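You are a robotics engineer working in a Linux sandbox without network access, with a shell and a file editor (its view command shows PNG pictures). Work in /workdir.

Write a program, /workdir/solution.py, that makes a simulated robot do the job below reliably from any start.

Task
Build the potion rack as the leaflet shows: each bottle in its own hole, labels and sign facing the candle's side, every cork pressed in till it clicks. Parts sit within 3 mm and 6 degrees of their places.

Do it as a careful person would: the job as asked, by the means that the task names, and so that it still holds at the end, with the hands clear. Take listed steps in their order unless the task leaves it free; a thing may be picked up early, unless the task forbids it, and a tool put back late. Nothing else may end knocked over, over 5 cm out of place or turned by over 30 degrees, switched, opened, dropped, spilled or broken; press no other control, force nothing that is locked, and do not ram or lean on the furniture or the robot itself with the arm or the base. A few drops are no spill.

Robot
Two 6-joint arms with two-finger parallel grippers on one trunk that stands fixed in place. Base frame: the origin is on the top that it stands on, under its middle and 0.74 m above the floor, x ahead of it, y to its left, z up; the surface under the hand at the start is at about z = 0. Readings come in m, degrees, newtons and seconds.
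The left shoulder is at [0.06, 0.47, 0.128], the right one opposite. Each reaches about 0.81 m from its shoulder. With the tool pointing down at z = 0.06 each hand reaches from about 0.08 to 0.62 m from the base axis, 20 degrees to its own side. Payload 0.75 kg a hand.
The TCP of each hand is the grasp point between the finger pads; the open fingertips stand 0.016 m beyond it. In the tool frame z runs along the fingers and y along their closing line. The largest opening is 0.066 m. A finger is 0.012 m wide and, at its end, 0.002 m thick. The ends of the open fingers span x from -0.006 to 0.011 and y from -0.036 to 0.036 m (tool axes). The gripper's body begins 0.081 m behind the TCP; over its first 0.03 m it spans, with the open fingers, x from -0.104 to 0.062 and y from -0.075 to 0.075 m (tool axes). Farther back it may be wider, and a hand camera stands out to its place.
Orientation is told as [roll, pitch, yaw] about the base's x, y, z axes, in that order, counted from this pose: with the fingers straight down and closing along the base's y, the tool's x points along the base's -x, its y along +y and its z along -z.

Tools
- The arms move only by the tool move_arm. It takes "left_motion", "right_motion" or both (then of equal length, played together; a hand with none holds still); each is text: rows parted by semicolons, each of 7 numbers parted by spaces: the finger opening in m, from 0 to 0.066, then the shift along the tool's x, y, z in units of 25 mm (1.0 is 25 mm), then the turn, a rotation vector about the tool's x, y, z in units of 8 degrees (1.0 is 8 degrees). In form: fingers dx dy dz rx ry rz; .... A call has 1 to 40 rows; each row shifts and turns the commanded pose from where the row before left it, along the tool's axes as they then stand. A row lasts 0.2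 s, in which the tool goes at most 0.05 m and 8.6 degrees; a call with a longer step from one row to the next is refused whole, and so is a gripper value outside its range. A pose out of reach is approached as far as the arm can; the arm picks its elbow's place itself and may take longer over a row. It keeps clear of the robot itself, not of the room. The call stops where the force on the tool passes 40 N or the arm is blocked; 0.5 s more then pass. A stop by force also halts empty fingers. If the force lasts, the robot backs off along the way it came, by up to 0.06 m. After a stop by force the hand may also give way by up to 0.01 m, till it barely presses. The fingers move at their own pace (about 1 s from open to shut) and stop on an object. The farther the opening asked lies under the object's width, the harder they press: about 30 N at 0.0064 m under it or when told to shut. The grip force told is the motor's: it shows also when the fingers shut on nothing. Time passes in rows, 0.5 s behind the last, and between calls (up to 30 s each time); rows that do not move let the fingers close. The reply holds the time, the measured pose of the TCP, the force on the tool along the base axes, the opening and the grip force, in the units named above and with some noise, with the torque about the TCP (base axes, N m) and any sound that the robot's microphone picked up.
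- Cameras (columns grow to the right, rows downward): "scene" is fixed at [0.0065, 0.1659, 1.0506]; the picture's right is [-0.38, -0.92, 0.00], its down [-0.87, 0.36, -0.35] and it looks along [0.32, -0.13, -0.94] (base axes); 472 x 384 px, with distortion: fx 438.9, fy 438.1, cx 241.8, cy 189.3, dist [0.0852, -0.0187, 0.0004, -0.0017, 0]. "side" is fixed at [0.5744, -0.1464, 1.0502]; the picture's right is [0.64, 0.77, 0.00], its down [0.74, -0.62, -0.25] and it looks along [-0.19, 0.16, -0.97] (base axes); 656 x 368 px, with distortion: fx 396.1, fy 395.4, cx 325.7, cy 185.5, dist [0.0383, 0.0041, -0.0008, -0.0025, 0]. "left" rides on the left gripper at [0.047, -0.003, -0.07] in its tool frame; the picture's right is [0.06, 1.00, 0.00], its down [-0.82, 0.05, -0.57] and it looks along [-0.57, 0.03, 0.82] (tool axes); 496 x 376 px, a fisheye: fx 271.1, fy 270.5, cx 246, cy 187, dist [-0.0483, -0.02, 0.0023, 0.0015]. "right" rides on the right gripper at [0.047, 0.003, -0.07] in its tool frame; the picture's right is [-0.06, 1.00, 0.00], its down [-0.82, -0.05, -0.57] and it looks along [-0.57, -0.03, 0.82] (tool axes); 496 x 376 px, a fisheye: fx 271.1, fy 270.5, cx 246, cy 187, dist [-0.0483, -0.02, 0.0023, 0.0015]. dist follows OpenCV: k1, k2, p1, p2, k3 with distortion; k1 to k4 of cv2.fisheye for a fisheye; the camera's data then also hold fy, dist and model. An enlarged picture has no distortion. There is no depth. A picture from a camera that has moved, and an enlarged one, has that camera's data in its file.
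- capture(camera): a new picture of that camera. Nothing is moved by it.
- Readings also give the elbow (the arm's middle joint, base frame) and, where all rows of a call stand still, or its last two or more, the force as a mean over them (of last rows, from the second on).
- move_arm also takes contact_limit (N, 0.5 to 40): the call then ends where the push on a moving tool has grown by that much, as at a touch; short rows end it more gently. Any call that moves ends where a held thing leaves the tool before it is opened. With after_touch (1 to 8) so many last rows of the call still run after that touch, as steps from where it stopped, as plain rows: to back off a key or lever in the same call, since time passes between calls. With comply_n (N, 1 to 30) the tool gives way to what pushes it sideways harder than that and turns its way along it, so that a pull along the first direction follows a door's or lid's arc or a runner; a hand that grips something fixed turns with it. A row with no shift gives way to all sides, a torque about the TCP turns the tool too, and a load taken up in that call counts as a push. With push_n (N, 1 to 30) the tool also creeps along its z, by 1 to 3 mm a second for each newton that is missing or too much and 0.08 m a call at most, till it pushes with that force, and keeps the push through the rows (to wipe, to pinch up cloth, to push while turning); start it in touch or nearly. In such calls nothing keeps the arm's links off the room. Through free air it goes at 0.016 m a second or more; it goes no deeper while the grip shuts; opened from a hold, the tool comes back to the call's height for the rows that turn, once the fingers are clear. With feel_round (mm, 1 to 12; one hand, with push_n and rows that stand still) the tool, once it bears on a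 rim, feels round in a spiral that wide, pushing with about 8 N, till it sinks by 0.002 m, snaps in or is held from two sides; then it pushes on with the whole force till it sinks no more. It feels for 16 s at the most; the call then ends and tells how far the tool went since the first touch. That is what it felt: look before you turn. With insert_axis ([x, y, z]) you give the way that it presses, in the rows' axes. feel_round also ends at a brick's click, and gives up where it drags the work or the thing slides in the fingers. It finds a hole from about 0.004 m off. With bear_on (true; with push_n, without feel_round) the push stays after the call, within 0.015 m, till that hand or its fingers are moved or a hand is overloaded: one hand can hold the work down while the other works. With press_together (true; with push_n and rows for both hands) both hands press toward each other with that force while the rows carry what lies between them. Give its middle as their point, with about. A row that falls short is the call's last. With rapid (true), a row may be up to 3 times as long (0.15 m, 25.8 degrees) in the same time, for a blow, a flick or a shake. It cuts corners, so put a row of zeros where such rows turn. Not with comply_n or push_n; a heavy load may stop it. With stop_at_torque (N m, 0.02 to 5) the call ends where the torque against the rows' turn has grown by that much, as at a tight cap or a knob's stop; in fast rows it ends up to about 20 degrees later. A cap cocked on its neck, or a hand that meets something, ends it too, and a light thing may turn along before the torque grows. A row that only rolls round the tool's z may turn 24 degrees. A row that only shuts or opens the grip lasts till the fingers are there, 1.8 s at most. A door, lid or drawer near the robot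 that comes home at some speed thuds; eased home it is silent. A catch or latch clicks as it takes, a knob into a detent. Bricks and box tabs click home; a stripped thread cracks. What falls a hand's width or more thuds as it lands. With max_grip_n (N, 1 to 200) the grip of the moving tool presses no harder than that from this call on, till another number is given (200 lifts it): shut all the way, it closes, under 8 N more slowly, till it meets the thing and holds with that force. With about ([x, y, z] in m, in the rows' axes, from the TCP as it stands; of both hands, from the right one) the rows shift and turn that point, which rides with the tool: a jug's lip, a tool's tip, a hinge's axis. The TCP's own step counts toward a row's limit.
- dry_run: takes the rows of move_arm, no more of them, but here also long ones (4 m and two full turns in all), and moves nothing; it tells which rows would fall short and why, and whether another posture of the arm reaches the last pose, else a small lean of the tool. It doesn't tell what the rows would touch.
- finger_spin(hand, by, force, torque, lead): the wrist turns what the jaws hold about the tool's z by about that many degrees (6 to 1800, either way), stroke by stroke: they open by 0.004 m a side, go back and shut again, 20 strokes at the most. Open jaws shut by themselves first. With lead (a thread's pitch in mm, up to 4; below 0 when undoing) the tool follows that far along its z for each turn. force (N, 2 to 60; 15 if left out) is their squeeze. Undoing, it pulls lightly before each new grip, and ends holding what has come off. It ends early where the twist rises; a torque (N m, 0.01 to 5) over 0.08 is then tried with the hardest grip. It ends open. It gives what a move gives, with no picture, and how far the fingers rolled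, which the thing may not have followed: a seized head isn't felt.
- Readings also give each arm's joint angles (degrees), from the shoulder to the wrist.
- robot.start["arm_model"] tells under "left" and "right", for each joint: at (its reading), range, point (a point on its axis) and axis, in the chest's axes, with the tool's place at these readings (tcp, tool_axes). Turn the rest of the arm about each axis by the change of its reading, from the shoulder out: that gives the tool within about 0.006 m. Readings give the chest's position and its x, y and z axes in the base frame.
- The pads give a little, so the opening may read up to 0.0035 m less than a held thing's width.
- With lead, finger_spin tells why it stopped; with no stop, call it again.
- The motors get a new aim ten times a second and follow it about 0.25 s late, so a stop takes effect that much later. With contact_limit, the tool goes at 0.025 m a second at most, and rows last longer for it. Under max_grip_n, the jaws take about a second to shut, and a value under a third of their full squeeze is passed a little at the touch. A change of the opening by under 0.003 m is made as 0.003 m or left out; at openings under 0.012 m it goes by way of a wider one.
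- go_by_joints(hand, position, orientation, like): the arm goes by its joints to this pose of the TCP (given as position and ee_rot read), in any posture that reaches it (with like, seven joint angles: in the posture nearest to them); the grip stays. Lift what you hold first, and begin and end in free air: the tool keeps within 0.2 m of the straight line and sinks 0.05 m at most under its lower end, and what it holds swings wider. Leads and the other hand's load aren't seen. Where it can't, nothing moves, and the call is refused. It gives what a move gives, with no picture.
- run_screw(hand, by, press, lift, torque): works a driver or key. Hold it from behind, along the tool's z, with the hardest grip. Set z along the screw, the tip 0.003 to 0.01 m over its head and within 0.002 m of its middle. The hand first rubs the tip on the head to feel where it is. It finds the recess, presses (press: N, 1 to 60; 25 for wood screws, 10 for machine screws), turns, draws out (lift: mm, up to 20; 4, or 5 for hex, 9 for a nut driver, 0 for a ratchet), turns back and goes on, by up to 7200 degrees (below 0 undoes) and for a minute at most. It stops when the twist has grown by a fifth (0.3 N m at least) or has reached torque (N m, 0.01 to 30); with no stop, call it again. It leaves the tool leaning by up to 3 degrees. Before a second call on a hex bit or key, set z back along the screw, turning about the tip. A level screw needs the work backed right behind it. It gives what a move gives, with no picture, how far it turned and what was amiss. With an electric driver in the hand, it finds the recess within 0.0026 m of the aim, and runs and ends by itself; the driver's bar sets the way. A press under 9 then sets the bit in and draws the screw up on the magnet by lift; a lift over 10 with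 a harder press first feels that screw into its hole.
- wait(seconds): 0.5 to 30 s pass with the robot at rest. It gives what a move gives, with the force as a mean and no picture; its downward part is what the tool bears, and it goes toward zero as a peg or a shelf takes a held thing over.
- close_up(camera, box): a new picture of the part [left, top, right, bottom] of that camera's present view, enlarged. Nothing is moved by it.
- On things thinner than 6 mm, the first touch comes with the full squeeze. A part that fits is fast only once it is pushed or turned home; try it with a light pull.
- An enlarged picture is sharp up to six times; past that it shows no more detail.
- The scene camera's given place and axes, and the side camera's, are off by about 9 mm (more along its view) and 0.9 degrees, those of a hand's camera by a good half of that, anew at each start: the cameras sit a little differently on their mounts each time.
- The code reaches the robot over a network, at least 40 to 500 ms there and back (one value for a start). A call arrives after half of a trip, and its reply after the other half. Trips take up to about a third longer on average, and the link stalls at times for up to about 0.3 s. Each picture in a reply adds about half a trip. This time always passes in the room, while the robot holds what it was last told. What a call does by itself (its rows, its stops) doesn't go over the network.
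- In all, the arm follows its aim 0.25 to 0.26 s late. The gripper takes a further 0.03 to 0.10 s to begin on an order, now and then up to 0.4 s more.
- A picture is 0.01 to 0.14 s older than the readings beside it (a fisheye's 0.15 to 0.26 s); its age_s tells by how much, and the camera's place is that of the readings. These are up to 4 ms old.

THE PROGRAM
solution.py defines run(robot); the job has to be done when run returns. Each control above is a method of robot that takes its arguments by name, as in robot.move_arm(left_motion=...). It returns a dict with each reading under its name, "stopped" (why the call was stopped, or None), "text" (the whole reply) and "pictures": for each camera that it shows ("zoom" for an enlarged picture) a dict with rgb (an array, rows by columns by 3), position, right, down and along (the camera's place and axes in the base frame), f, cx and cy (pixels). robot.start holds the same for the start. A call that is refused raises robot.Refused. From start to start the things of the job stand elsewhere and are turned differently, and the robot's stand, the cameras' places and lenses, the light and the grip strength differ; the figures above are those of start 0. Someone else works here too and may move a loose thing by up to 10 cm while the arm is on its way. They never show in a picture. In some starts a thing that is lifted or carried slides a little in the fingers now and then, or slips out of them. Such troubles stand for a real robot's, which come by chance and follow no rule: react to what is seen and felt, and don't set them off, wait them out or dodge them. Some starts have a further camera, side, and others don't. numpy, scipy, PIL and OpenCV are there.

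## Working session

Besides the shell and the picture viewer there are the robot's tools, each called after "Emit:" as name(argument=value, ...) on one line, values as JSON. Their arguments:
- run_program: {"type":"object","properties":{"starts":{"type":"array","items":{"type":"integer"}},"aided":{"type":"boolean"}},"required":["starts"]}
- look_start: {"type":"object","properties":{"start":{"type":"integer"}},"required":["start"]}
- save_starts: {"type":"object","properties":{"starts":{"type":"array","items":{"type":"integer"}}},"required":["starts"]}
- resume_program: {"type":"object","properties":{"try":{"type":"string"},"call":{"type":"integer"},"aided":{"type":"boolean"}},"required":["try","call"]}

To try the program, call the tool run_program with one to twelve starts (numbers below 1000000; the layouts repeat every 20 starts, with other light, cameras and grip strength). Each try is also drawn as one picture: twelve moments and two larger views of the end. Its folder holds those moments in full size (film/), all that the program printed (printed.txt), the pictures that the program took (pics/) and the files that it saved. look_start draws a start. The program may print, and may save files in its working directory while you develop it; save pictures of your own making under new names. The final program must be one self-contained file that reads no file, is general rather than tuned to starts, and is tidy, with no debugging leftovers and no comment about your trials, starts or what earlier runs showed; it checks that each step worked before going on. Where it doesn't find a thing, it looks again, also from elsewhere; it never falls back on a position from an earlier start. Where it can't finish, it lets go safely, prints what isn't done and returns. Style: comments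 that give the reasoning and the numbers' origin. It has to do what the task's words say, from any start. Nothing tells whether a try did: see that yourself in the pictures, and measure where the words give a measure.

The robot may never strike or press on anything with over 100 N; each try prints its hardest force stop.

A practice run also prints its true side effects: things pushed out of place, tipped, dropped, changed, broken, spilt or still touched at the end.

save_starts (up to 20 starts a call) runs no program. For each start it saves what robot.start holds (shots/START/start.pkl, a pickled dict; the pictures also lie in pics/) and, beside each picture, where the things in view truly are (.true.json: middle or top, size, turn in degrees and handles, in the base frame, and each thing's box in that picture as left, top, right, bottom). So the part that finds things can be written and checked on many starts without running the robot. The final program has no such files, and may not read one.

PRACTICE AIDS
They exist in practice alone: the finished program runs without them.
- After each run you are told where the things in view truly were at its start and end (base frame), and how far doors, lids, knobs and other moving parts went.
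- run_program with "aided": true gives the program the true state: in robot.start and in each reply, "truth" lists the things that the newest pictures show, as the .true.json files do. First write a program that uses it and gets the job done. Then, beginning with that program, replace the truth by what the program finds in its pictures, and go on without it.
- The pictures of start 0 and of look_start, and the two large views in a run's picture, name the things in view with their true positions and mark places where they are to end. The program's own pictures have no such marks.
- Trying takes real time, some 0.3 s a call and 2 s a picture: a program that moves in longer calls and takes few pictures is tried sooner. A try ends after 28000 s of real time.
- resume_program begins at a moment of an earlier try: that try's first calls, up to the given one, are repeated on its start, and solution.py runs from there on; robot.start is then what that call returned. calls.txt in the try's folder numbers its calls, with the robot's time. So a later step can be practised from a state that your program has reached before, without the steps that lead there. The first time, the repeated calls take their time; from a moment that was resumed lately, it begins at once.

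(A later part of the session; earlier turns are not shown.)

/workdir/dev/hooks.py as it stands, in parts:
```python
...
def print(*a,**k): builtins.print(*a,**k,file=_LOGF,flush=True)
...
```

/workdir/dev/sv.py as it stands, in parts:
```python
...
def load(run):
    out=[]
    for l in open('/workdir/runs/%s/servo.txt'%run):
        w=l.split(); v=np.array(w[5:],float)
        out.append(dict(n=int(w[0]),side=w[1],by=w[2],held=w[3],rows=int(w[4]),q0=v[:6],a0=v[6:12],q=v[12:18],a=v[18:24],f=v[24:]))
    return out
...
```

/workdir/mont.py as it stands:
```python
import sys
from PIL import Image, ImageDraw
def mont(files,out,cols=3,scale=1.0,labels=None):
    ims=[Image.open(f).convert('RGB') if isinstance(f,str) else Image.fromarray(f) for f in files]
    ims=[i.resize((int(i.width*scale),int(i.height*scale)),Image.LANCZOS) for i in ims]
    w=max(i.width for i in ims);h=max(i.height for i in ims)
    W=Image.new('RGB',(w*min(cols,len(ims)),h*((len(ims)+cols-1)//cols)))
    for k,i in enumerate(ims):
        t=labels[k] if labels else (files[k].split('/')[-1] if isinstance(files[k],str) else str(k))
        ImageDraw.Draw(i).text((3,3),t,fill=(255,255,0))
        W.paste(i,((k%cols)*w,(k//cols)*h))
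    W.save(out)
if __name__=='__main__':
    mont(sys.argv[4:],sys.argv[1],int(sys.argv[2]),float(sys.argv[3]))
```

View /workdir/pics/m.png

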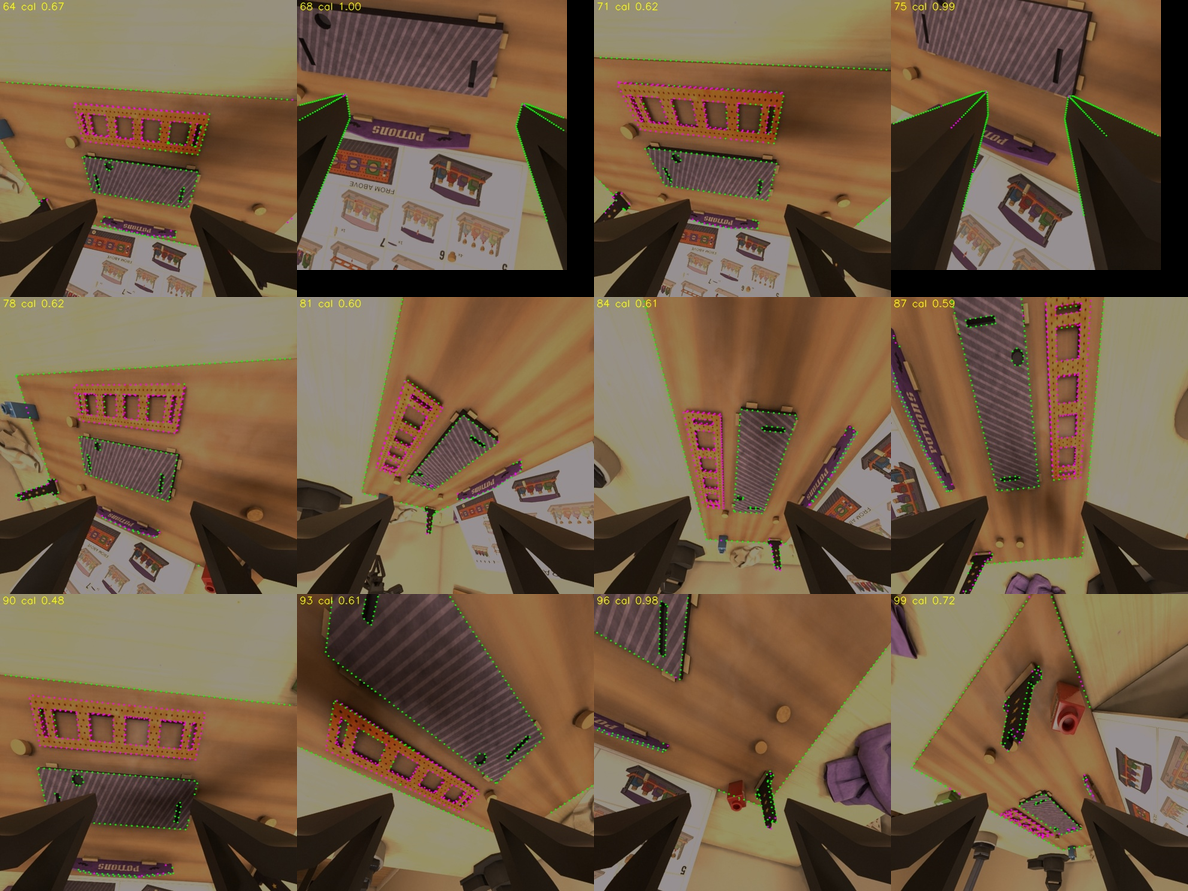

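```bash
cd /workdir && cat > dev/t6.py <<'E'
from lib import *
from PIL import Image
fs=sorted(glob.glob('/workdir/runs/064_start26/pics/*zoom*.png')); print(len(fs),fs[-14:][0])
ims=[np.array(Image.open(f).convert('RGB')) for f in fs]
for f,i in list(zip(fs,ims))[::3]: print(f[-14:],i.shape,np.median(i.reshape(-1,3),0),(i>=250).mean((0,1)))
cv2.imwrite('/workdir/pics/m.png',np.hstack([cv2.resize(ims[k],(500,500)) for k in (5,-10,-5)])[...,::-1])
for s in range(20,40):
    for ck in glob.glob('/workdir/runs/064_start%d/ck_calibrated.pkl'%s): print(s,[a['white'].round(2) for a in pickle.load(open(ck,'rb'))['arms']])
E
cd dev; python3 t6.py
```

```text
34 /workdir/runs/064_start26/pics/079_zoom.png
s/009_zoom.png (496, 496, 3) [173. 123.  81.] [0.0035 0.     0.    ]
s/015_zoom.png (496, 496, 3) [176. 125.  82.] [0.0284 0.     0.    ]
s/028_zoom.png (496, 496, 3) [110.  84.  67.] [0.0128 0.0002 0.    ]
s/039_zoom.png (496, 496, 3) [170. 121.  79.] [0.1874 0.0161 0.    ]
s/051_zoom.png (496, 496, 3) [134.  97.  71.] [0.0969 0.0002 0.    ]
s/063_zoom.png (496, 496, 3) [162. 116.  76.] [0.0355 0.     0.    ]
s/075_zoom.png (496, 496, 3) [251. 178. 110.] [0.5076 0.3505 0.0321]
s/084_zoom.png (496, 496, 3) [223. 162. 112.] [0.3796 0.234  0.1538]
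s/095_zoom.png (496, 496, 3) [252. 183. 115.] [0.5183 0.2948 0.0252]
s/106_zoom.png (496, 496, 3) [229. 163. 108.] [0.412  0.2753 0.0064]
s/117_zoom.png (496, 496, 3) [212. 151.  98.] [0.2187 0.1246 0.0138]
s/127_zoom.png (496, 496, 3) [200. 140.  98.] [0.3304 0.1456 0.    ]
22 [array([1.11, 1.15, 1.13]), array([1.11, 1.16, 1.15])]
23 [array([1.07, 1.08, 1.03]), array([1.08, 1.12, 1.13])]
24 [array([1.08, 1.15, 1.2 ]), array([1.04, 1.09, 1.12])]
25 [array([1.33, 1.38, 1.42]), array([1.15, 1.19, 1.15])]
28 [array([1.04, 1.02, 1.02]), array([1.17, 1.19, 1.17])]
29 [array([1.11, 1.16, 1.15]), array([1.03, 1.05, 1.02])]
30 [array([0.97, 1.  , 1.07]), array([1.01, 1.06, 1.07])]
32 [array([1.06, 1.09, 1.07]), array([0.91, 0.95, 0.93])]
34 [array([0.89, 0.9 , 0.88]), array([0.91, 0.89, 0.85])]
35 [array([1.  , 1.01, 0.98]), array([1.18, 1.18, 1.17])]
39 [array([1.29, 1.37, 1.37]), array([1.17, 1.23, 1.2 ])]
```

View /workdir/pics/m.png

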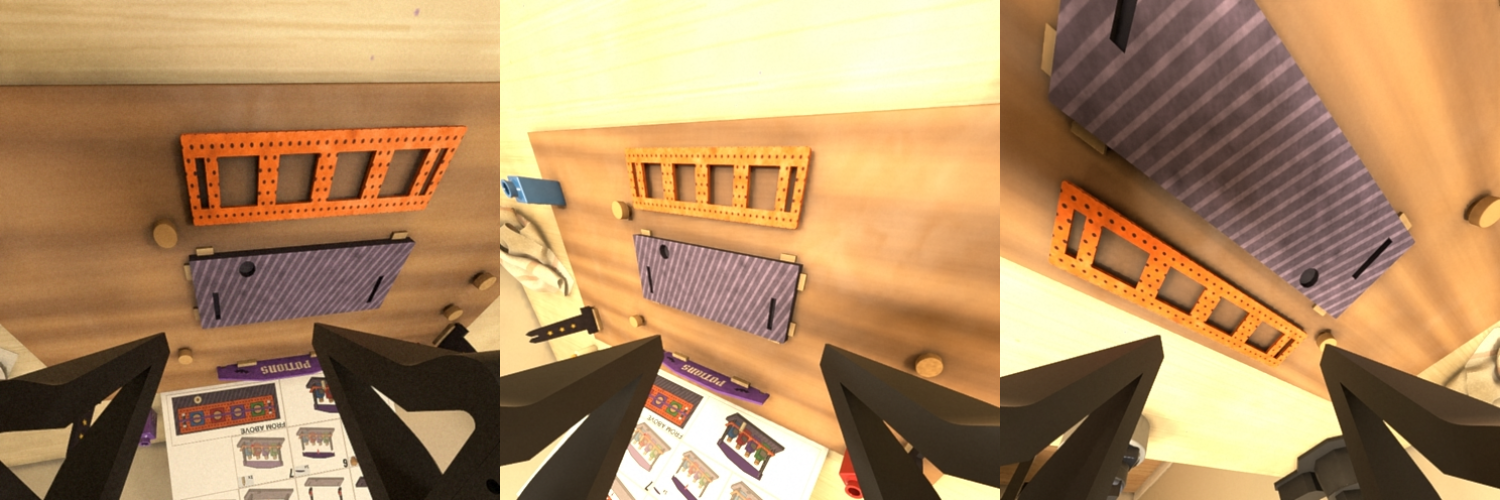

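```bash
cd /workdir && wc -l src/* && cat src/40_vision.py
```

```text
   111 src/10_math.py
   112 src/20_shapes.py
    94 src/30_parts.py
   238 src/40_vision.py
   286 src/50_arm.py
    61 src/55_calibrate.py
   155 src/60_room.py
    89 src/62_kinds.py
   105 src/70_bench.py
    91 src/71_start.py
   125 src/72_plan.py
   229 src/73_search.py
   331 src/75_hands.py
   106 src/80_job.py
  2133 total

# ------------------------------------------------------------------ fitting shapes to pictures

OPPONENT = np.array([[1 / 3, 1 / 3, 1 / 3], [1, -1, 0], [0.5, 0.5, -1]], np.float32)


def ramp(x, zero, one):
    return np.clip((x - zero) / (one - zero), 0, 1)


def tone_map(rgb, name):
    """Colours are told by u = log(red / green) and v = log(blue / green), which shading leaves alone. With the
    board balanced to BOARD_RGB, wood of any shade lies near u + 0.3 v = 0.2, v < -0.25."""
    log = np.log(rgb + 4)
    u, v, light = log[..., 0] - log[..., 1], log[..., 2] - log[..., 1], rgb.mean(-1)
    return {
        "red": lambda: ramp(u + 0.5 * v, 0.36, 0.52) * ramp(v, 0.1, -0.05) * ramp(u, 0.55, 0.7),
        "green": lambda: ramp(u + 0.3 * v, 0.0, -0.14) * ramp(v, -0.2, -0.35),
        "blue": lambda: ramp(v - u, -0.2, 0.0) * ramp(u, 0.2, 0.1) * ramp(light, 25, 35),
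        "purple": lambda: ramp(v + 0.5 * u, 0.16, 0.32) * ramp(v, -0.15, -0.03) * ramp(u, 0.25, 0.35),
        "orange": lambda: ramp(u + 0.3 * v, 0.29, 0.38) * ramp(v, -0.4, -0.55) * ramp(u + 0.5 * v, 0.6, 0.45),
        "flame": lambda: ramp(v, -0.8, -1.0) * ramp(u, 0.8, 0.65) * ramp(u, 0.25, 0.35) * ramp(light, 35, 50),
        "tan": lambda: ramp(np.abs(u + 0.3 * v - 0.17), 0.2, 0.13) * ramp(v, -0.28, -0.38),
        "slate": lambda: ramp(v, -0.3, -0.15) * ramp(light, 18, 32) * ramp(np.abs(u - 0.28), 0.25, 0.15),
        "black": lambda: ramp(rgb[..., 0], 90, 55),
    }[name]().astype(np.float32)


class View:
    """An enlarged (so undistorted) picture, and the pose of its camera in the frame that the fits are made in."""

    def __init__(self, picture, T, white=(1, 1, 1), scale=1.0):
        self.picture, self.white, self.scale = picture, white, scale
        rgb = cv2.resize(picture["rgb"].astype(np.float32), None, fx=scale, fy=scale, interpolation=cv2.INTER_AREA)
        self.f, self.centre = picture["f"] * scale, np.array([picture["cx"], picture["cy"]]) * scale - 0.5
        self.rgb = rgb / np.float32(white)
        self.size = np.array(self.rgb.shape[1::-1])
        self.colour = cv2.GaussianBlur(self.rgb, (0, 0), 0.6) @ OPPONENT.T
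        self.T, self.tones = T, {}

    def reduced(self, scale):
        return self if scale == 1 else View(self.picture, self.T, self.white, self.scale * scale)

    def widened(self):
        """The same camera with a picture three times as wide, for geometry only."""
        wide = copy.copy(self)
        wide.size, wide.centre = 3 * self.size, self.centre + self.size
        return wide

    def project(self, points):
        local = apply(inv(self.T), points)
        return local[..., :2] / np.maximum(local[..., 2:], 1e-3) * self.f + self.centre

    def depth(self, point):
        return (point - self.T[:3, 3]) @ self.T[:3, 2]

    def ray(self, pixel):
        pixel = np.asarray(pixel, float)
        return np.concatenate([(pixel - self.centre) / self.f, np.ones(pixel.shape[:-1] + (1,))], -1) @ self.T[:3, :3].T

    def at_height(self, pixel, z):
        ray = self.ray(pixel)
        return self.T[:3, 3] + ray * (z - self.T[2, 3]) / ray[..., 2:]

    def inside(self, pixels, border=0):
        return np.all((pixels >= border) & (pixels <= self.size - 1 - border), axis=-1)

    def tone(self, name):
        """How well each pixel has that colour, from 0 to 1."""
        if name not in self.tones:
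            self.tones[name] = tone_map(cv2.GaussianBlur(self.rgb, (0, 0), 1.0), name)
        return self.tones[name]


def sample(image, pixels):
    pixels = np.asarray(pixels, np.float32)
    flat = pixels.reshape(len(pixels), -1, 2)
    values = cv2.remap(image, flat[..., 0], flat[..., 1], cv2.INTER_LINEAR, borderMode=cv2.BORDER_REPLICATE)
    return values.reshape(pixels.shape[:-1] + image.shape[2:])


def unseen(view, points, others, margin=1.5 * MM):
    """Which points lie behind one of the others, a list of (shape, pose)."""
    hidden = np.zeros(len(points), bool)
    eye, rays = view.T[:3, 3], unit(points - view.T[:3, 3])
    for shape, T in others:
        to_middle = apply(T, shape.middle) - eye
        near = np.linalg.norm(np.cross(rays, to_middle), axis=1) < shape.radius + 2 * margin
        if near.any():
            hidden[near] |= shape.hides(apply(inv(T), eye), apply(inv(T), points[near]), margin)
    return hidden


class Outline:
    """Points along those edges of a shape that a view shows."""

    def __init__(self, view, shape, T, others=(), count=260):
        E = shape.edges
        eye = apply(inv(T), view.T[:3, 3])
        # A face that is seen almost edge on only mirrors what lies behind it.
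        front1, front2 = (np.sum(unit(eye - E[:, :3]) * E[:, k:k + 3], 1) > 0.04 for k in (6, 9))
        a, b = view.project(apply(T, E[:, :3])), view.project(apply(T, E[:, 3:6]))
        ahead = np.minimum(view.depth(apply(T, E[:, :3])), view.depth(apply(T, E[:, 3:6]))) > 0.01
        framed = np.all((np.maximum(a, b) > 0) & (np.minimum(a, b) < view.size), axis=1)
        shown = ahead & framed & ((front1 != front2) | (front1 & (E[:, 12] == 0)))
        length = np.where(shown, np.linalg.norm(b - a, axis=1), 0)
        ends = np.cumsum(length)
        pitch = np.clip(ends[-1] / count, 3.0, 9.0)
        along = np.arange(2.0, ends[-1], pitch)
        i = np.searchsorted(ends, along)
        t = 1 - (ends[i] - along) / length[i]
        local = E[i, :3] + t[:, None] * (E[i, 3:6] - E[i, :3])
        lifted = local + 0.3 * MM * unit(E[i, 6:9] + E[i, 9:12])
        pixels = view.project(apply(T, local))
        keep = view.inside(pixels, 3) & ~shape.hides(eye, lifted, -0.05 * MM)
        keep[keep] = ~unseen(view, apply(T, lifted[keep]), others)
        alike = [other for other in others if shape.tone and other[0].tone == shape.tone]    # no edge shows against these
        keep[keep] = ~unseen(view, apply(T, eye + 9 * (local[keep] - eye)), alike)
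        i, self.local, self.pixels = i[keep], local[keep], pixels[keep]
        normal = unit(b - a)[i][:, ::-1] * (1, -1)
        outward = view.project(apply(T, lifted[keep])) - self.pixels
        self.normal = normal * np.where(np.sum(normal * outward, 1) < 0, -1, 1)[:, None]
        self.rim = (front1 != front2)[i]                       # on the silhouette, as against a crease
        self.brink = np.sum(E[i, 6:9] * E[i, 9:12], 1) < -0.99  # of a face, with its own shaded wall perhaps beyond
        self.length = pitch * np.sum(view.depth(apply(T, self.local[self.rim]))) / view.f
        self.tones = E[i, 13].astype(int)
        self.view, self.shape, self.index, self.t = view, shape, i, t[keep]

    def __len__(self):
        return len(self.local)

    def slopes(self, T):
        """How far each point moves along its normal, in pixels, for a nudge of the pose."""
        points = apply(T, self.local)
        local = apply(inv(self.view.T), points)
        z = local[:, 2:]
        across = np.c_[self.normal, -np.sum(self.normal * local[:, :2], 1, keepdims=True) / z] * self.view.f / z
        across = across @ self.view.T[:3, :3].T
        return np.c_[np.cross(points - T[:3, 3], across), across]

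    def evidence(self, reach):
        """For each point and each whole-pixel offset along its normal, how much it looks like that edge (0 to 1),
        and the offset refined to a part of a pixel. Averaging along the edge mutes stripes and dots."""
        steps = np.arange(-reach - 2, reach + 3)
        line = self.pixels[:, None] + steps[:, None] * self.normal[:, None]
        tangent = self.normal[:, None, ::-1] * (1, -1)
        profile = sum(sample(self.view.colour, line + k * tangent) for k in (-2.5, -1.2, 0, 1.2, 2.5)) / 5
        step = np.linalg.norm(profile[:, 2:] - profile[:, :-2], axis=2)
        before, peak, after = step[:, :-2], step[:, 1:-1], step[:, 2:]
        contrast = peak / (profile[:, 2:-2, 0] + 25)
        score = contrast ** 2 / (contrast ** 2 + 0.06 ** 2) * (peak >= before) * (peak > after)
        darker = ramp(profile[:, 4:, 0] / (profile[:, :-4, 0] + 1), 0.8, 0.6)
        for tone in set(self.tones) - {0}:
            own = self.tones == tone
            inner, outer = (sample(self.view.tone(TONES[tone]), line[own, 2:-2] + k * self.normal[own, None])
                            for k in (-2.5, 2.5))
            ends = np.maximum(1 - 0.85 * outer, darker[own] * self.brink[own, None])
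            if TONES[tone] == "black":          # shade looks black too, but less so
                ends = 0.4 + 0.6 * ramp((profile[own, 4:, 0] + 3) / (profile[own, :-4, 0] + 3), 1.05, 1.3)
                ends *= 1 - 0.35 * outer
            score[own] *= np.where(self.rim[own, None], inner * ends, 0.5 * np.minimum(inner, outer))
        fine = 0.5 * (after - before) / np.maximum(2 * peak - before - after, 1e-6)
        return score * self.view.inside(line[:, 2:-2], 1), steps[2:-2] + fine.clip(-0.5, 0.5)

    def slide(self, reach):
        """The shift in the picture, within reach pixels, at which the edges are best met, and how well."""
        score = self.evidence(int(reach * 1.42) + 2)[0].astype(np.float32)
        score = cv2.GaussianBlur(cv2.dilate(score, np.ones((1, 3))), (7, 1), 1.2)
        grid = np.arange(-reach, reach + 1, 1 + reach // 30)
        shifts = np.stack(np.meshgrid(grid, grid), -1).reshape(-1, 2)
        columns = np.rint(self.normal @ shifts.T).astype(int) + score.shape[1] // 2
        total = np.take_along_axis(score, columns, 1).mean(0) * (1 - 0.1 * np.sum(shifts ** 2, 1) / reach ** 2)
        return shifts[total.argmax()], total.max()


class Fit:
    """A shape's pose from the edges in some views. info is what the pictures alone tell about it (an inverse
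    covariance), support the share of the silhouette that was found where the pose puts it, and score the same
    weighed by how clearly and how closely."""

    def __init__(self, shape, guess, cov, views, others=(), start=None, widest=5.0):
        self.T, self.info, self.pull = (guess if start is None else start), np.zeros((6, 6)), np.zeros(6)
        self.support, self.score, self.count, self.cov, self.shape = 0.0, 0.0, 0, cov, shape
        prior = np.linalg.inv(cov)
        for width in np.geomspace(widest, 1, 1 + round(2.5 * math.log(widest))):
            self.outlines = [o for o in (Outline(v, shape, self.T, others) for v in views) if len(o) >= 8]
            if not self.outlines:
                self.support = self.score = 0.0
                return
            J, offset, weight = (np.concatenate(x) for x in zip(*(self.match(o, width) for o in self.outlines)))
            off, d = gap(self.T, guess), np.zeros(6)
            for _ in range(4):
                # Neighbouring points err together, so each counts as if it were good to 1.5 pixels only.
                w = weight / (1 + ((offset - J @ d) / (0.6 * width)) ** 2) / 1.5 ** 2
                self.info = J.T @ (J * w[:, None])
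                d = np.linalg.solve(self.info + prior, J.T @ (w * offset) - prior @ off)
            self.T, left = nudge(self.T, d), offset - J @ d
            self.pull, self.cov = J.T @ (w * left), np.linalg.inv(self.info + prior)
            rim = np.concatenate([o.rim for o in self.outlines])
            self.found = (weight > 0.2) & (np.abs(left) < 1.5)
            self.count, self.support = int(self.found.sum()), self.found[rim].sum() / max(rim.sum(), 12)
            self.score = np.sum((np.sqrt(weight) * np.exp(-left ** 2 / 3))[rim]) / max(rim.sum(), 12)

    def length_found(self):
        return self.support * sum(outline.length for outline in self.outlines)

    def match(self, outline, width):
        score, offset = outline.evidence(int(2.5 * width) + 1)
        best = np.argmax(score * np.exp(-0.5 * (offset / (1.5 * width)) ** 2), 1)
        rows = np.arange(len(best))
        return outline.slopes(self.T), offset[rows, best], score[rows, best]


def locate(shape, guess, cov, views, others=(), starts=None, keep=3):
    """Fit a shape whose pose is known only roughly: first slide each starting pose over the first picture and
    along the line of sight, as far as cov allows, then refine the most promising ones."""
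    view, slid = views[0], []
    for T in starts or [guess]:
        outline = Outline(view, shape, T, others, 160)
        if len(outline) < 8:
            continue
        J, middle = outline.slopes(T), apply(T, outline.local.mean(0))
        reach = int(np.clip(2.5 * np.sqrt(np.percentile(np.sum(J[:, 3:] @ cov[3:, 3:] * J[:, 3:], 1), 80)), 6, 110))
        ray = unit(middle - view.T[:3, 3])
        deep = 2 * math.sqrt(ray @ cov[3:, 3:] @ ray)
        steps = min(3, int(deep * np.percentile(np.abs(J[:, 3:] @ ray), 80) / 4))      # of about 4 pixels
        for k in range(-steps, steps + 1):
            moved = shift(*ray * deep * k / (steps + 0.3)) @ T
            pixels, score = (Outline(view, shape, moved, others, 160) or outline).slide(reach)
            slid.append((score, shift(*view.T[:3, :2] @ pixels * view.depth(middle) / view.f) @ moved, T))
    slid.sort(key=lambda s: -s[0])
    best = None
    for start, T, widest in [(start, T, 4) for _, start, T in slid[:keep]] + [(guess, guess, 5), (guess, guess, 16)]:
        fit = Fit(shape, T, cov, views, others, start, widest)
        best = fit if best is None or fit.score > best.score else best
        if best.support > 0.95:
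            break
    return best
```

```bash
cd /workdir && cat src/50_arm.py src/55_calibrate.py
```

```text
# ------------------------------------------------------------------ the arms

CHEST = np.array([0, 0, 0.128])
UPPER_ARM, FOREARM, HAND = 0.3059, 0.3, 0.1997      # link lengths out of robot.start["arm_model"]
LINK = np.array([[0, 0, 1.0], [0, 1, 0], [-1, 0, 0]])
# Joints as used here: bearing, upper arm's rise, elbow's bend, forearm's roll, wrist's bend, hand's roll. The
# limits are the left arm's. They keep some degrees inside the arm's own, off the trunk (which the arm meets at a
# bearing of -77), and off the straight elbow and wrist, where control is lost.
LOWEST = np.array([-74, 14, 24, -150, 14, -168])
HIGHEST = np.array([120, 150, 155, 150, 120, 168])
ELBOW_ROOM = 0.07       # an elbow 0.1 m outside its shoulder would touch the wall beside the table
# How far the readings may be off (degrees, mm): joint zeros, sag under the links' weight, the stand, the camera.
ERROR_SIZES = np.r_[[2.0] * 6, [1.0] * 7, 0.5, 0.5, 1.5, 10, 10, 4, [0.6] * 3, 5, 5, 7]
# By how many degrees each joint trails its command when it falls and when it rises; refined as the arm moves.
TRAIL = np.array([[-0.12, 0.1, -0.5, -0.15, -0.2, -0.2], [0.12, 1.8, 0.05, 0.15, 0.2, 0.2]])
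YIELD = np.array([0.2, 0.2, 0.2, 1.4, 1.4, 1.4])        # degrees by which each joint gives way to 1 N m


class Failure(Exception):
    """A step did not work; whoever catches this looks again and tries anew, or gives up."""


def must(stopped):
    if stopped:
        raise Failure(stopped)


def camera_pose(picture):
    return pose(np.array([picture["right"], picture["down"], picture["along"]]).T, picture["position"])


class Arm:
    """One arm. The robot is told poses as its motors read them; all other poses here are true ones, got from the
    readings by way of a model of their errors."""

    def __init__(self, robot, side):
        self.robot, self.side, self.sign = robot, side, 1 if side == "left" else -1
        self.shoulder = CHEST + robot.start["arm_model"][side]["point"][1]
        self.lens = robot.start["pictures"][side]
        self.errors, self.white = np.zeros(len(ERROR_SIZES)), np.ones(3)
        self.note(robot.start)
        self.aim, self.grip, self.trail = self.read, self.opening, TRAIL.copy()
        self.given_mount = inv(self.read) @ camera_pose(self.lens)
        self.home = pose(DOWN, (0.28, 0.37 * self.sign, 0.24))
        self.held = self.grasp = self.hold = None       # the part in the fingers, how it was taken, its pose there
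        self.witnessing = None          # while this camera watches the other hand: from this arm's frame to that one's
        self.regrip = False             # whether the part is to be set down and taken anew
        self.shunned = []               # poses at which a step has failed

    def note(self, reply):
        self.reply = reply
        self.read = pose(rot("zyx", *reply[self.side + "_ee_rot"][::-1]) @ DOWN, reply[self.side + "_position"])
        self.q = self.backward(self.read)
        self.opening, self.force = reply[self.side + "_opening"], np.array(reply[self.side + "_contact_force"])

    def forward(self, q):
        elbow, wrist = self.joints_at(q)
        R = rot("zyxyx", q[0], q[2] - q[1], *q[3:]) @ LINK
        return pose(R, wrist + HAND * R[:, 2])

    def joints_at(self, q):
        elbow = self.shoulder + UPPER_ARM * rot("zy", q[0], -q[1])[:, 0]
        return elbow, elbow + FOREARM * rot("zy", q[0], q[2] - q[1])[:, 0]

    def backward(self, T):
        """The joint readings for a pose, or for a stack of poses."""
        (x, y, z), tool = (T[..., :3, 3] - HAND * T[..., :3, 2] - self.shoulder).T, T[..., :3, :3].T
        cosine = (x * x + y * y + z * z - UPPER_ARM ** 2 - FOREARM ** 2) / (2 * UPPER_ARM * FOREARM)
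        bearing, bend = np.arctan2(y, x), np.arccos(np.clip(cosine, -1, 1))
        rise = np.arctan2(z, np.hypot(x, y)) + np.arctan2(FOREARM * np.sin(bend), UPPER_ARM + FOREARM * np.cos(bend))
        c, s = np.cos(bearing), np.sin(bearing)
        out, side = c * tool[:, 0] + s * tool[:, 1], c * tool[:, 1] - s * tool[:, 0]
        c, s = np.cos(bend - rise), np.sin(bend - rise)
        along, up = c * out - s * tool[:, 2], s * out + c * tool[:, 2]      # the tool's axes in the forearm's
        return np.degrees([bearing, rise, bend, np.arctan2(side[2], -up[2]), np.arccos(np.clip(along[2], -1, 1)),
                           np.arctan2(along[1], -along[0])]).T

    def strain(self, T, leeway=0.0):
        """A cost that grows as joints near their limits, and is infinite past them by that share of their margins."""
        q = self.backward(T) * (self.sign, 1, 1, 1, 1, 1)
        outward = UPPER_ARM * np.cos(np.radians(q[..., 1:2])) * np.sin(np.radians(q[..., :1]))
        spare = np.concatenate([np.minimum(q - LOWEST, HIGHEST - q) / (6, 20, 20, 20, 20, 20),
                                (ELBOW_ROOM - outward) / 0.03], -1)
        cost = np.sum(ramp(spare, 1, 0) ** 2, -1) + 2 * ramp(q[..., 2], 70, 24) ** 2
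        for other in self.shunned:
            near = ramp(np.linalg.norm(T[..., :3, 3] - other[:3, 3], axis=-1), 0.03, 0.01)
            cost = cost + 2 * near * ramp(np.linalg.norm(T[..., :3, :3] - other[:3, :3], axis=(-2, -1)), 0.7, 0.2)
        return np.where(spare.min(-1) > -leeway, cost, math.inf)

    @contextlib.contextmanager
    def trying(self, T):
        """If a step at this pose fails, other poses are preferred from then on."""
        try:
            yield
        except Failure:
            self.shunned.append(T)
            raise

    def model(self, q, errors=None):
        """The tool's true pose at these joint readings. Each joint sags by the levers of the weights beyond it."""
        e = self.errors if errors is None else errors
        along, across = (self.forward(q)[:3, 2] @ rot("z", q[0]))[:2]
        upper, fore = np.cos(np.radians([q[1], q[1] - q[2]]))
        sag = [0, e[6] * upper + e[7] * fore + e[8] * along, e[9] * fore + e[10] * along, e[11] * across, e[12] * along, 0]
        R = turn(np.radians(e[13:16]))
        return pose(R, self.shoulder - R @ self.shoulder + e[16:19] * MM) @ self.forward(q + e[:6] + sag)

    def mount(self, errors=None):
        e = self.errors if errors is None else errors
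        return nudge(self.given_mount, np.r_[np.radians(e[19:22]), e[22:] * MM])

    def to_read(self, T):
        """What the robot reads when its tool truly is at T."""
        R = T
        for _ in range(3):
            R = T @ inv(self.model(self.backward(R))) @ R
        return R

    @property
    def T(self):
        return self.model(self.q)

    def rows(self, aims):
        """The robot's text for taking the commanded pose through these poses, a row each."""
        steps = [inv(A) @ B for A, B in zip([self.aim] + aims, aims)]
        rows = [(self.grip, *step[:3, 3] / 0.025, *np.degrees(rotvec(step[:3, :3])) / 8) for step in steps]
        return {self.side + "_motion": "; ".join(" ".join(f"{x:.5f}" for x in row) for row in rows)}

    def reaches(self, T):
        """Whether the robot will go to a true pose. It stays up to 3 cm off its own body, so near that it is asked."""
        if STANDS[0].distance(apply(T, HAND_CORNERS)).min() > 0.04:
            return True
        joints = np.linspace(self.backward(self.aim), self.joints_for(T @ shift(z=3 * MM)), 12)
        return "no clear posture" not in self.robot.dry_run(**self.rows([self.forward(q) for q in joints]))["text"]

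    def play(self, aims, grip=None):
        """Take the commanded pose through these, in rows of allowed length. Tells why the robot stopped, if it did."""
        self.grip = float(np.clip(self.grip if grip is None else grip, 0, 0.066))
        aims = [T for A, B in zip([self.aim] + aims, aims) for T in line(A, B, 0.045, 8)]
        for i in range(0, len(aims), 40):
            self.note(self.robot.move_arm(**self.rows(aims[i:i + 40])))
            self.aim = aims[i:i + 40][-1]
            if self.reply["stopped"]:
                self.aim = self.read
                return self.reply["stopped"]
            if "out of reach" in self.reply["text"] or "measured one" in self.reply["text"]:
                self.sync()
                return "out of reach"
        return None

    def sync(self):
        """Make the commanded pose a known one: this is the only call that takes an absolute pose."""
        angles = Rotation.from_matrix(self.read[:3, :3] @ DOWN).as_euler("xyz", degrees=True)
        self.aim = self.read
        self.note(self.robot.go_by_joints(hand=self.side, position=self.read[:3, 3].tolist(), orientation=angles.tolist()))

    def drive(self, path, free=True):
        """Take the joints through these readings. Friction lets each trail its command, so the command leads by
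        that much, in the direction in which the joint is going."""
        last, lead, aims = self.q, self.backward(self.aim) - self.q, []
        run = np.zeros(6)
        for i, q in enumerate(path):
            ahead = path[min(i + 2, len(path) - 1)] - last
            lead = np.where(np.abs(ahead) < 0.06, lead, np.where(ahead > 0, self.trail[1], self.trail[0]))
            run = np.where(run * (q - last) < 0, 0, run) + q - last
            aims.append(self.forward(q + lead))
            last = q
        stopped = self.play(aims + aims[-1:])
        lag = self.backward(self.aim) - self.q
        if not stopped and free:
            self.trail += 0.3 * np.array([run < -1, run > 1]) * np.clip(lag - self.trail, -0.8, 0.8)
        return stopped

    def joints_for(self, T):
        return self.backward(self.to_read(T))

    def move(self, T, step=0.01, free=True):
        """Go straight to a true pose."""
        return self.drive([self.joints_for(P) for P in line(self.T, T, step, 5)], free)

    def follow(self, legs):
        """Go along lists of true poses, with a still row after each so that the corners aren't cut."""
        return self.drive([self.joints_for(T) for leg in legs for T in leg + leg[-1:] * (len(leg) > 1)])

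    def levers(self, point, q):
        """How far a point of the tool frame moves for a degree of each joint."""
        at = apply(self.model(q), point)
        return np.array([apply(self.model(q + d), point) - at for d in 0.1 * np.eye(6)]).T / 0.1

    def joint_steps(self, point, target):
        """By how much the three big joints must turn to bring a point of the tool frame to a target."""
        q = self.q.copy()
        for _ in range(2):
            J = self.levers(point, q)[:, :3]
            q[:3] += np.linalg.solve(J, target - apply(self.model(q), point))
        return (q - self.q)[:3], J

    def pressing(self):
        """How far the command lies beyond the tool, past what friction explains. Each mm is about a newton."""
        lag = self.backward(self.aim) - self.q
        return distance_between(self.forward(self.q + lag - lag.clip(*self.trail)), self.forward(self.q))

    def steer(self, point, target, within, height):
        """Bring a point of the tool frame to a target, within tolerances sideways and in height. Only the big
        joints are used, since those of the wrist stick and then jump by 2 mm."""
        for self.count in range(16):
            error = target - apply(self.T, point)
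            if math.hypot(*error[:2]) < within and abs(error[2]) < height:
                return True
            if self.pressing() > 0.008:
                break
            steps, J = self.joint_steps(point, target)
            if abs(steps[1]) * np.linalg.norm(J[:, 1]) < height:     # the shoulder has the most slack: spare it
                steps = np.insert(np.linalg.lstsq(J[:, ::2] * [[1], [1], [0.2]], error * (1, 1, 0.2))[0], 1, 0)
            steps = np.r_[steps * (np.abs(steps) * np.linalg.norm(J, axis=0) > 0.5 * within), 0, 0, 0]
            aim, way = self.backward(self.aim), np.sign(steps)
            slack = np.maximum(way * (self.q + np.where(way > 0, self.trail[1], self.trail[0]) - aim), 0)
            if self.play([self.forward(aim + 0.7 * steps + 0.5 * way * slack)]):
                break
        return False

    def push_joints(self, steps, rows=1, share=0.5):
        """Turn joints by small steps, and by a share of the slack if they aren't yet pulling that way."""
        aim, way = self.backward(self.aim), np.sign(steps)
        aim += share * way * np.maximum(way * (self.q + np.where(way > 0, self.trail[1], self.trail[0]) - aim), 0)
        return self.play([self.forward(aim + np.multiply(steps, (i + 1) / rows)) for i in range(rows)])

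    def bear_down(self, point, spot, newtons):
        """Press down harder by so many newtons with a point of the tool, and keep it over a spot. Each joint is asked
        for just its share of a vertical force, since a command straight down would also drag sideways."""
        steps = -YIELD * np.degrees(self.levers(point, self.q)[2]) * newtons
        steps[:3] += 0.6 * self.joint_steps(point, np.r_[spot[:2], apply(self.T, point)[2]])[0]
        return self.push_joints(steps * (np.abs(steps) > 0.015), 2)

    def line_up(self, point, target, within, above):
        for self.count in range(24):
            steps, J = self.joint_steps(point, target)
            lever = np.linalg.norm(J, axis=0)
            steps[1] += above / lever[1]
            off = np.abs(steps) * np.linalg.norm(np.cross(J.T, J[:, 1] / lever[1]), axis=1) > within
            off[1] = steps[1] * lever[1] < -1.5 * MM or steps[1] * lever[1] > 0.7 * above
            if not off.any():
                return True
            must(self.push_joints(np.r_[0.7 * steps * off, 0, 0, 0]))
        return False

    def fingers(self, opening):
        self.play([self.aim] * 3, opening)

    def grips(self, width):
        """Whether something that wide is between the shut fingers; the pads give by 1 to 2 mm."""
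        return abs(self.opening - width + 1.2 * MM) < min(3 * MM, 0.45 * width)

    def box_for(self, low, high):
        """The box in the fisheye picture whose corners, once undistorted, span from low to high (as tangents)."""
        lens = self.lens
        K, dist = np.array([[lens["f"], 0, lens["cx"]], [0, lens["fy"], lens["cy"]], [0, 0, 1.0]]), np.array(lens["dist"], float)
        asked, size = np.array([low, high]), np.array(lens["rgb"].shape[1::-1])
        for _ in range(6):
            box = cv2.fisheye.distortPoints(asked[None], K, dist)[0].clip([[0, 0], [30, 30]], [size - 30, size])
            got = cv2.fisheye.undistortPoints(np.array([list(itertools.product(*box.T))]), K, dist)[0]
            asked += 0.5 * np.clip([low - got.min(0), high - got.max(0)], -0.3, 0.3)
        return np.r_[box[0], np.maximum(box[1], box[0] + 30)]

    def look(self, points=None, margin=0.0):
        """An enlarged picture of these points with a margin (m) round them, or of all that lies before the fingers."""
        self.note(self.robot.wait(seconds=0.5))         # the joints creep, so the readings must be fresh
        box = np.array([75, 0, 420, 200])
        if points is not None:
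            local = apply(inv(self.T @ self.mount()), np.reshape(points, (-1, 3)))
            depth = np.maximum(local[:, 2:], 0.03)
            low, high = (((local[:, :2] + k * margin) / depth).clip((-1.3, -0.85), (1.3, 0.85)) for k in (-1, 1))
            box = self.box_for(low.min(0), high.max(0))
        picture = self.robot.close_up(camera=self.side, box=[int(x) for x in box])["pictures"]["zoom"]
        # The picture's axes are told more finely than the tool's, but its place has another bias than the tool's.
        self.q = self.backward(pose((camera_pose(picture) @ inv(self.given_mount))[:3, :3], self.read[:3, 3]))
        # The shapes are good to 0.2 mm, which is to stay within a pixel.
        scale = 1.0 if points is None else min(1.0, 5000 * np.median(depth) / picture["f"])
        view = View(picture, self.T @ self.mount(), self.white, scale)
        view.side, view.q, view.opening, view.mount = self.side, self.q, self.opening, self.mount()
        return view

    def eye_on(self, point, R, distance, off=12):
        """The tool pose, turned as R, at which the camera has a point so many degrees off the tool's direction."""
        return pose(R, point - R @ (rot("y", -off)[:, 2] * distance + self.mount()[:3, 3]))

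# ------------------------------------------------------------------ finding the readings' errors

def fingers_in(view):
    """The fingers as they hide things in this view."""
    return fingers_shape(view.opening), view.T @ inv(view.mount)


class Calibration:
    """Fits both arms' error models, and the kit's x, y and yaw, to sightings of the fingers and of the kit."""

    def __init__(self, arms, rough):
        self.arms, self.rough, self.sightings = arms, rough, []
        self.sizes = np.r_[ERROR_SIZES, ERROR_SIZES, 25, 25, 4]
        self.x, self.cov = np.zeros(len(self.sizes)), np.diag(self.sizes ** 2)

    def plinth(self, x):
        return nudge(self.rough, np.r_[0, 0, math.radians(x[-1]), x[-3:-1] * MM, 0])

    def own(self, arm):
        return np.arange(len(ERROR_SIZES)) + len(ERROR_SIZES) * self.arms.index(arm)

    def expected(self, arm, q, x):
        """The kit's pose in the camera's frame or, with no joint readings given, that of the fingers."""
        errors = x[self.own(arm)]
        return inv(arm.mount(errors)) @ (np.eye(4) if q is None else inv(arm.model(q, errors)) @ self.plinth(x))

    def slopes(self, arm, q, eye):
        """How the thing seems to move, in front of a camera at eye, when each unknown grows by one."""
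        J, now = np.zeros((6, len(self.x))), eye @ self.expected(arm, q, self.x)
        for i in [*self.own(arm), -3, -2, -1]:
            J[:, i] = gap(eye @ self.expected(arm, q, self.x + 0.01 * np.eye(len(self.x))[i]), now) / 0.01
        return J

    def sight(self, arm, view, shape, q, others=(), start=None, least=0.7):
        """Look for the kit or the fingers in a view, and keep the sighting if it is a clear one."""
        T, J = view.T @ self.expected(arm, q, self.x), self.slopes(arm, q, view.T)
        noise = about(spread(0.06, 0.2), view.T, T)
        fit = locate(shape, T, 3 * (J @ self.cov @ J.T + noise), [view], others, None if start is None else [start])
        snap(fit, 'cal')
        print('   cal', arm.side, q is None, round(fit.support, 2), fit.count, fmt(gap(fit.T, T)))
        if fit.support < least or fit.count < 40:
            return False
        soften = np.linalg.inv(np.eye(6) + fit.info @ noise)
        self.sightings.append((arm, q, view.T, fit.T, soften @ fit.info, soften @ fit.pull))
        self.solve()
        return True

    def solve(self):
        for _ in range(2):
            A = np.diag(self.sizes ** -2.0)
            b = -A @ self.x
            for arm, q, eye, seen, info, pull in self.sightings:
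                off = gap(eye @ self.expected(arm, q, self.x), seen)
                J, weight = self.slopes(arm, q, eye), 1 / math.sqrt(1 + off @ info @ off / 30)
                A += weight * J.T @ info @ J
                b += weight * J.T @ (pull - info @ off)
            self.cov = np.linalg.inv(A)
            self.x = self.x + self.cov @ b
        for arm in self.arms:
            arm.errors = self.x[self.own(arm)]
```

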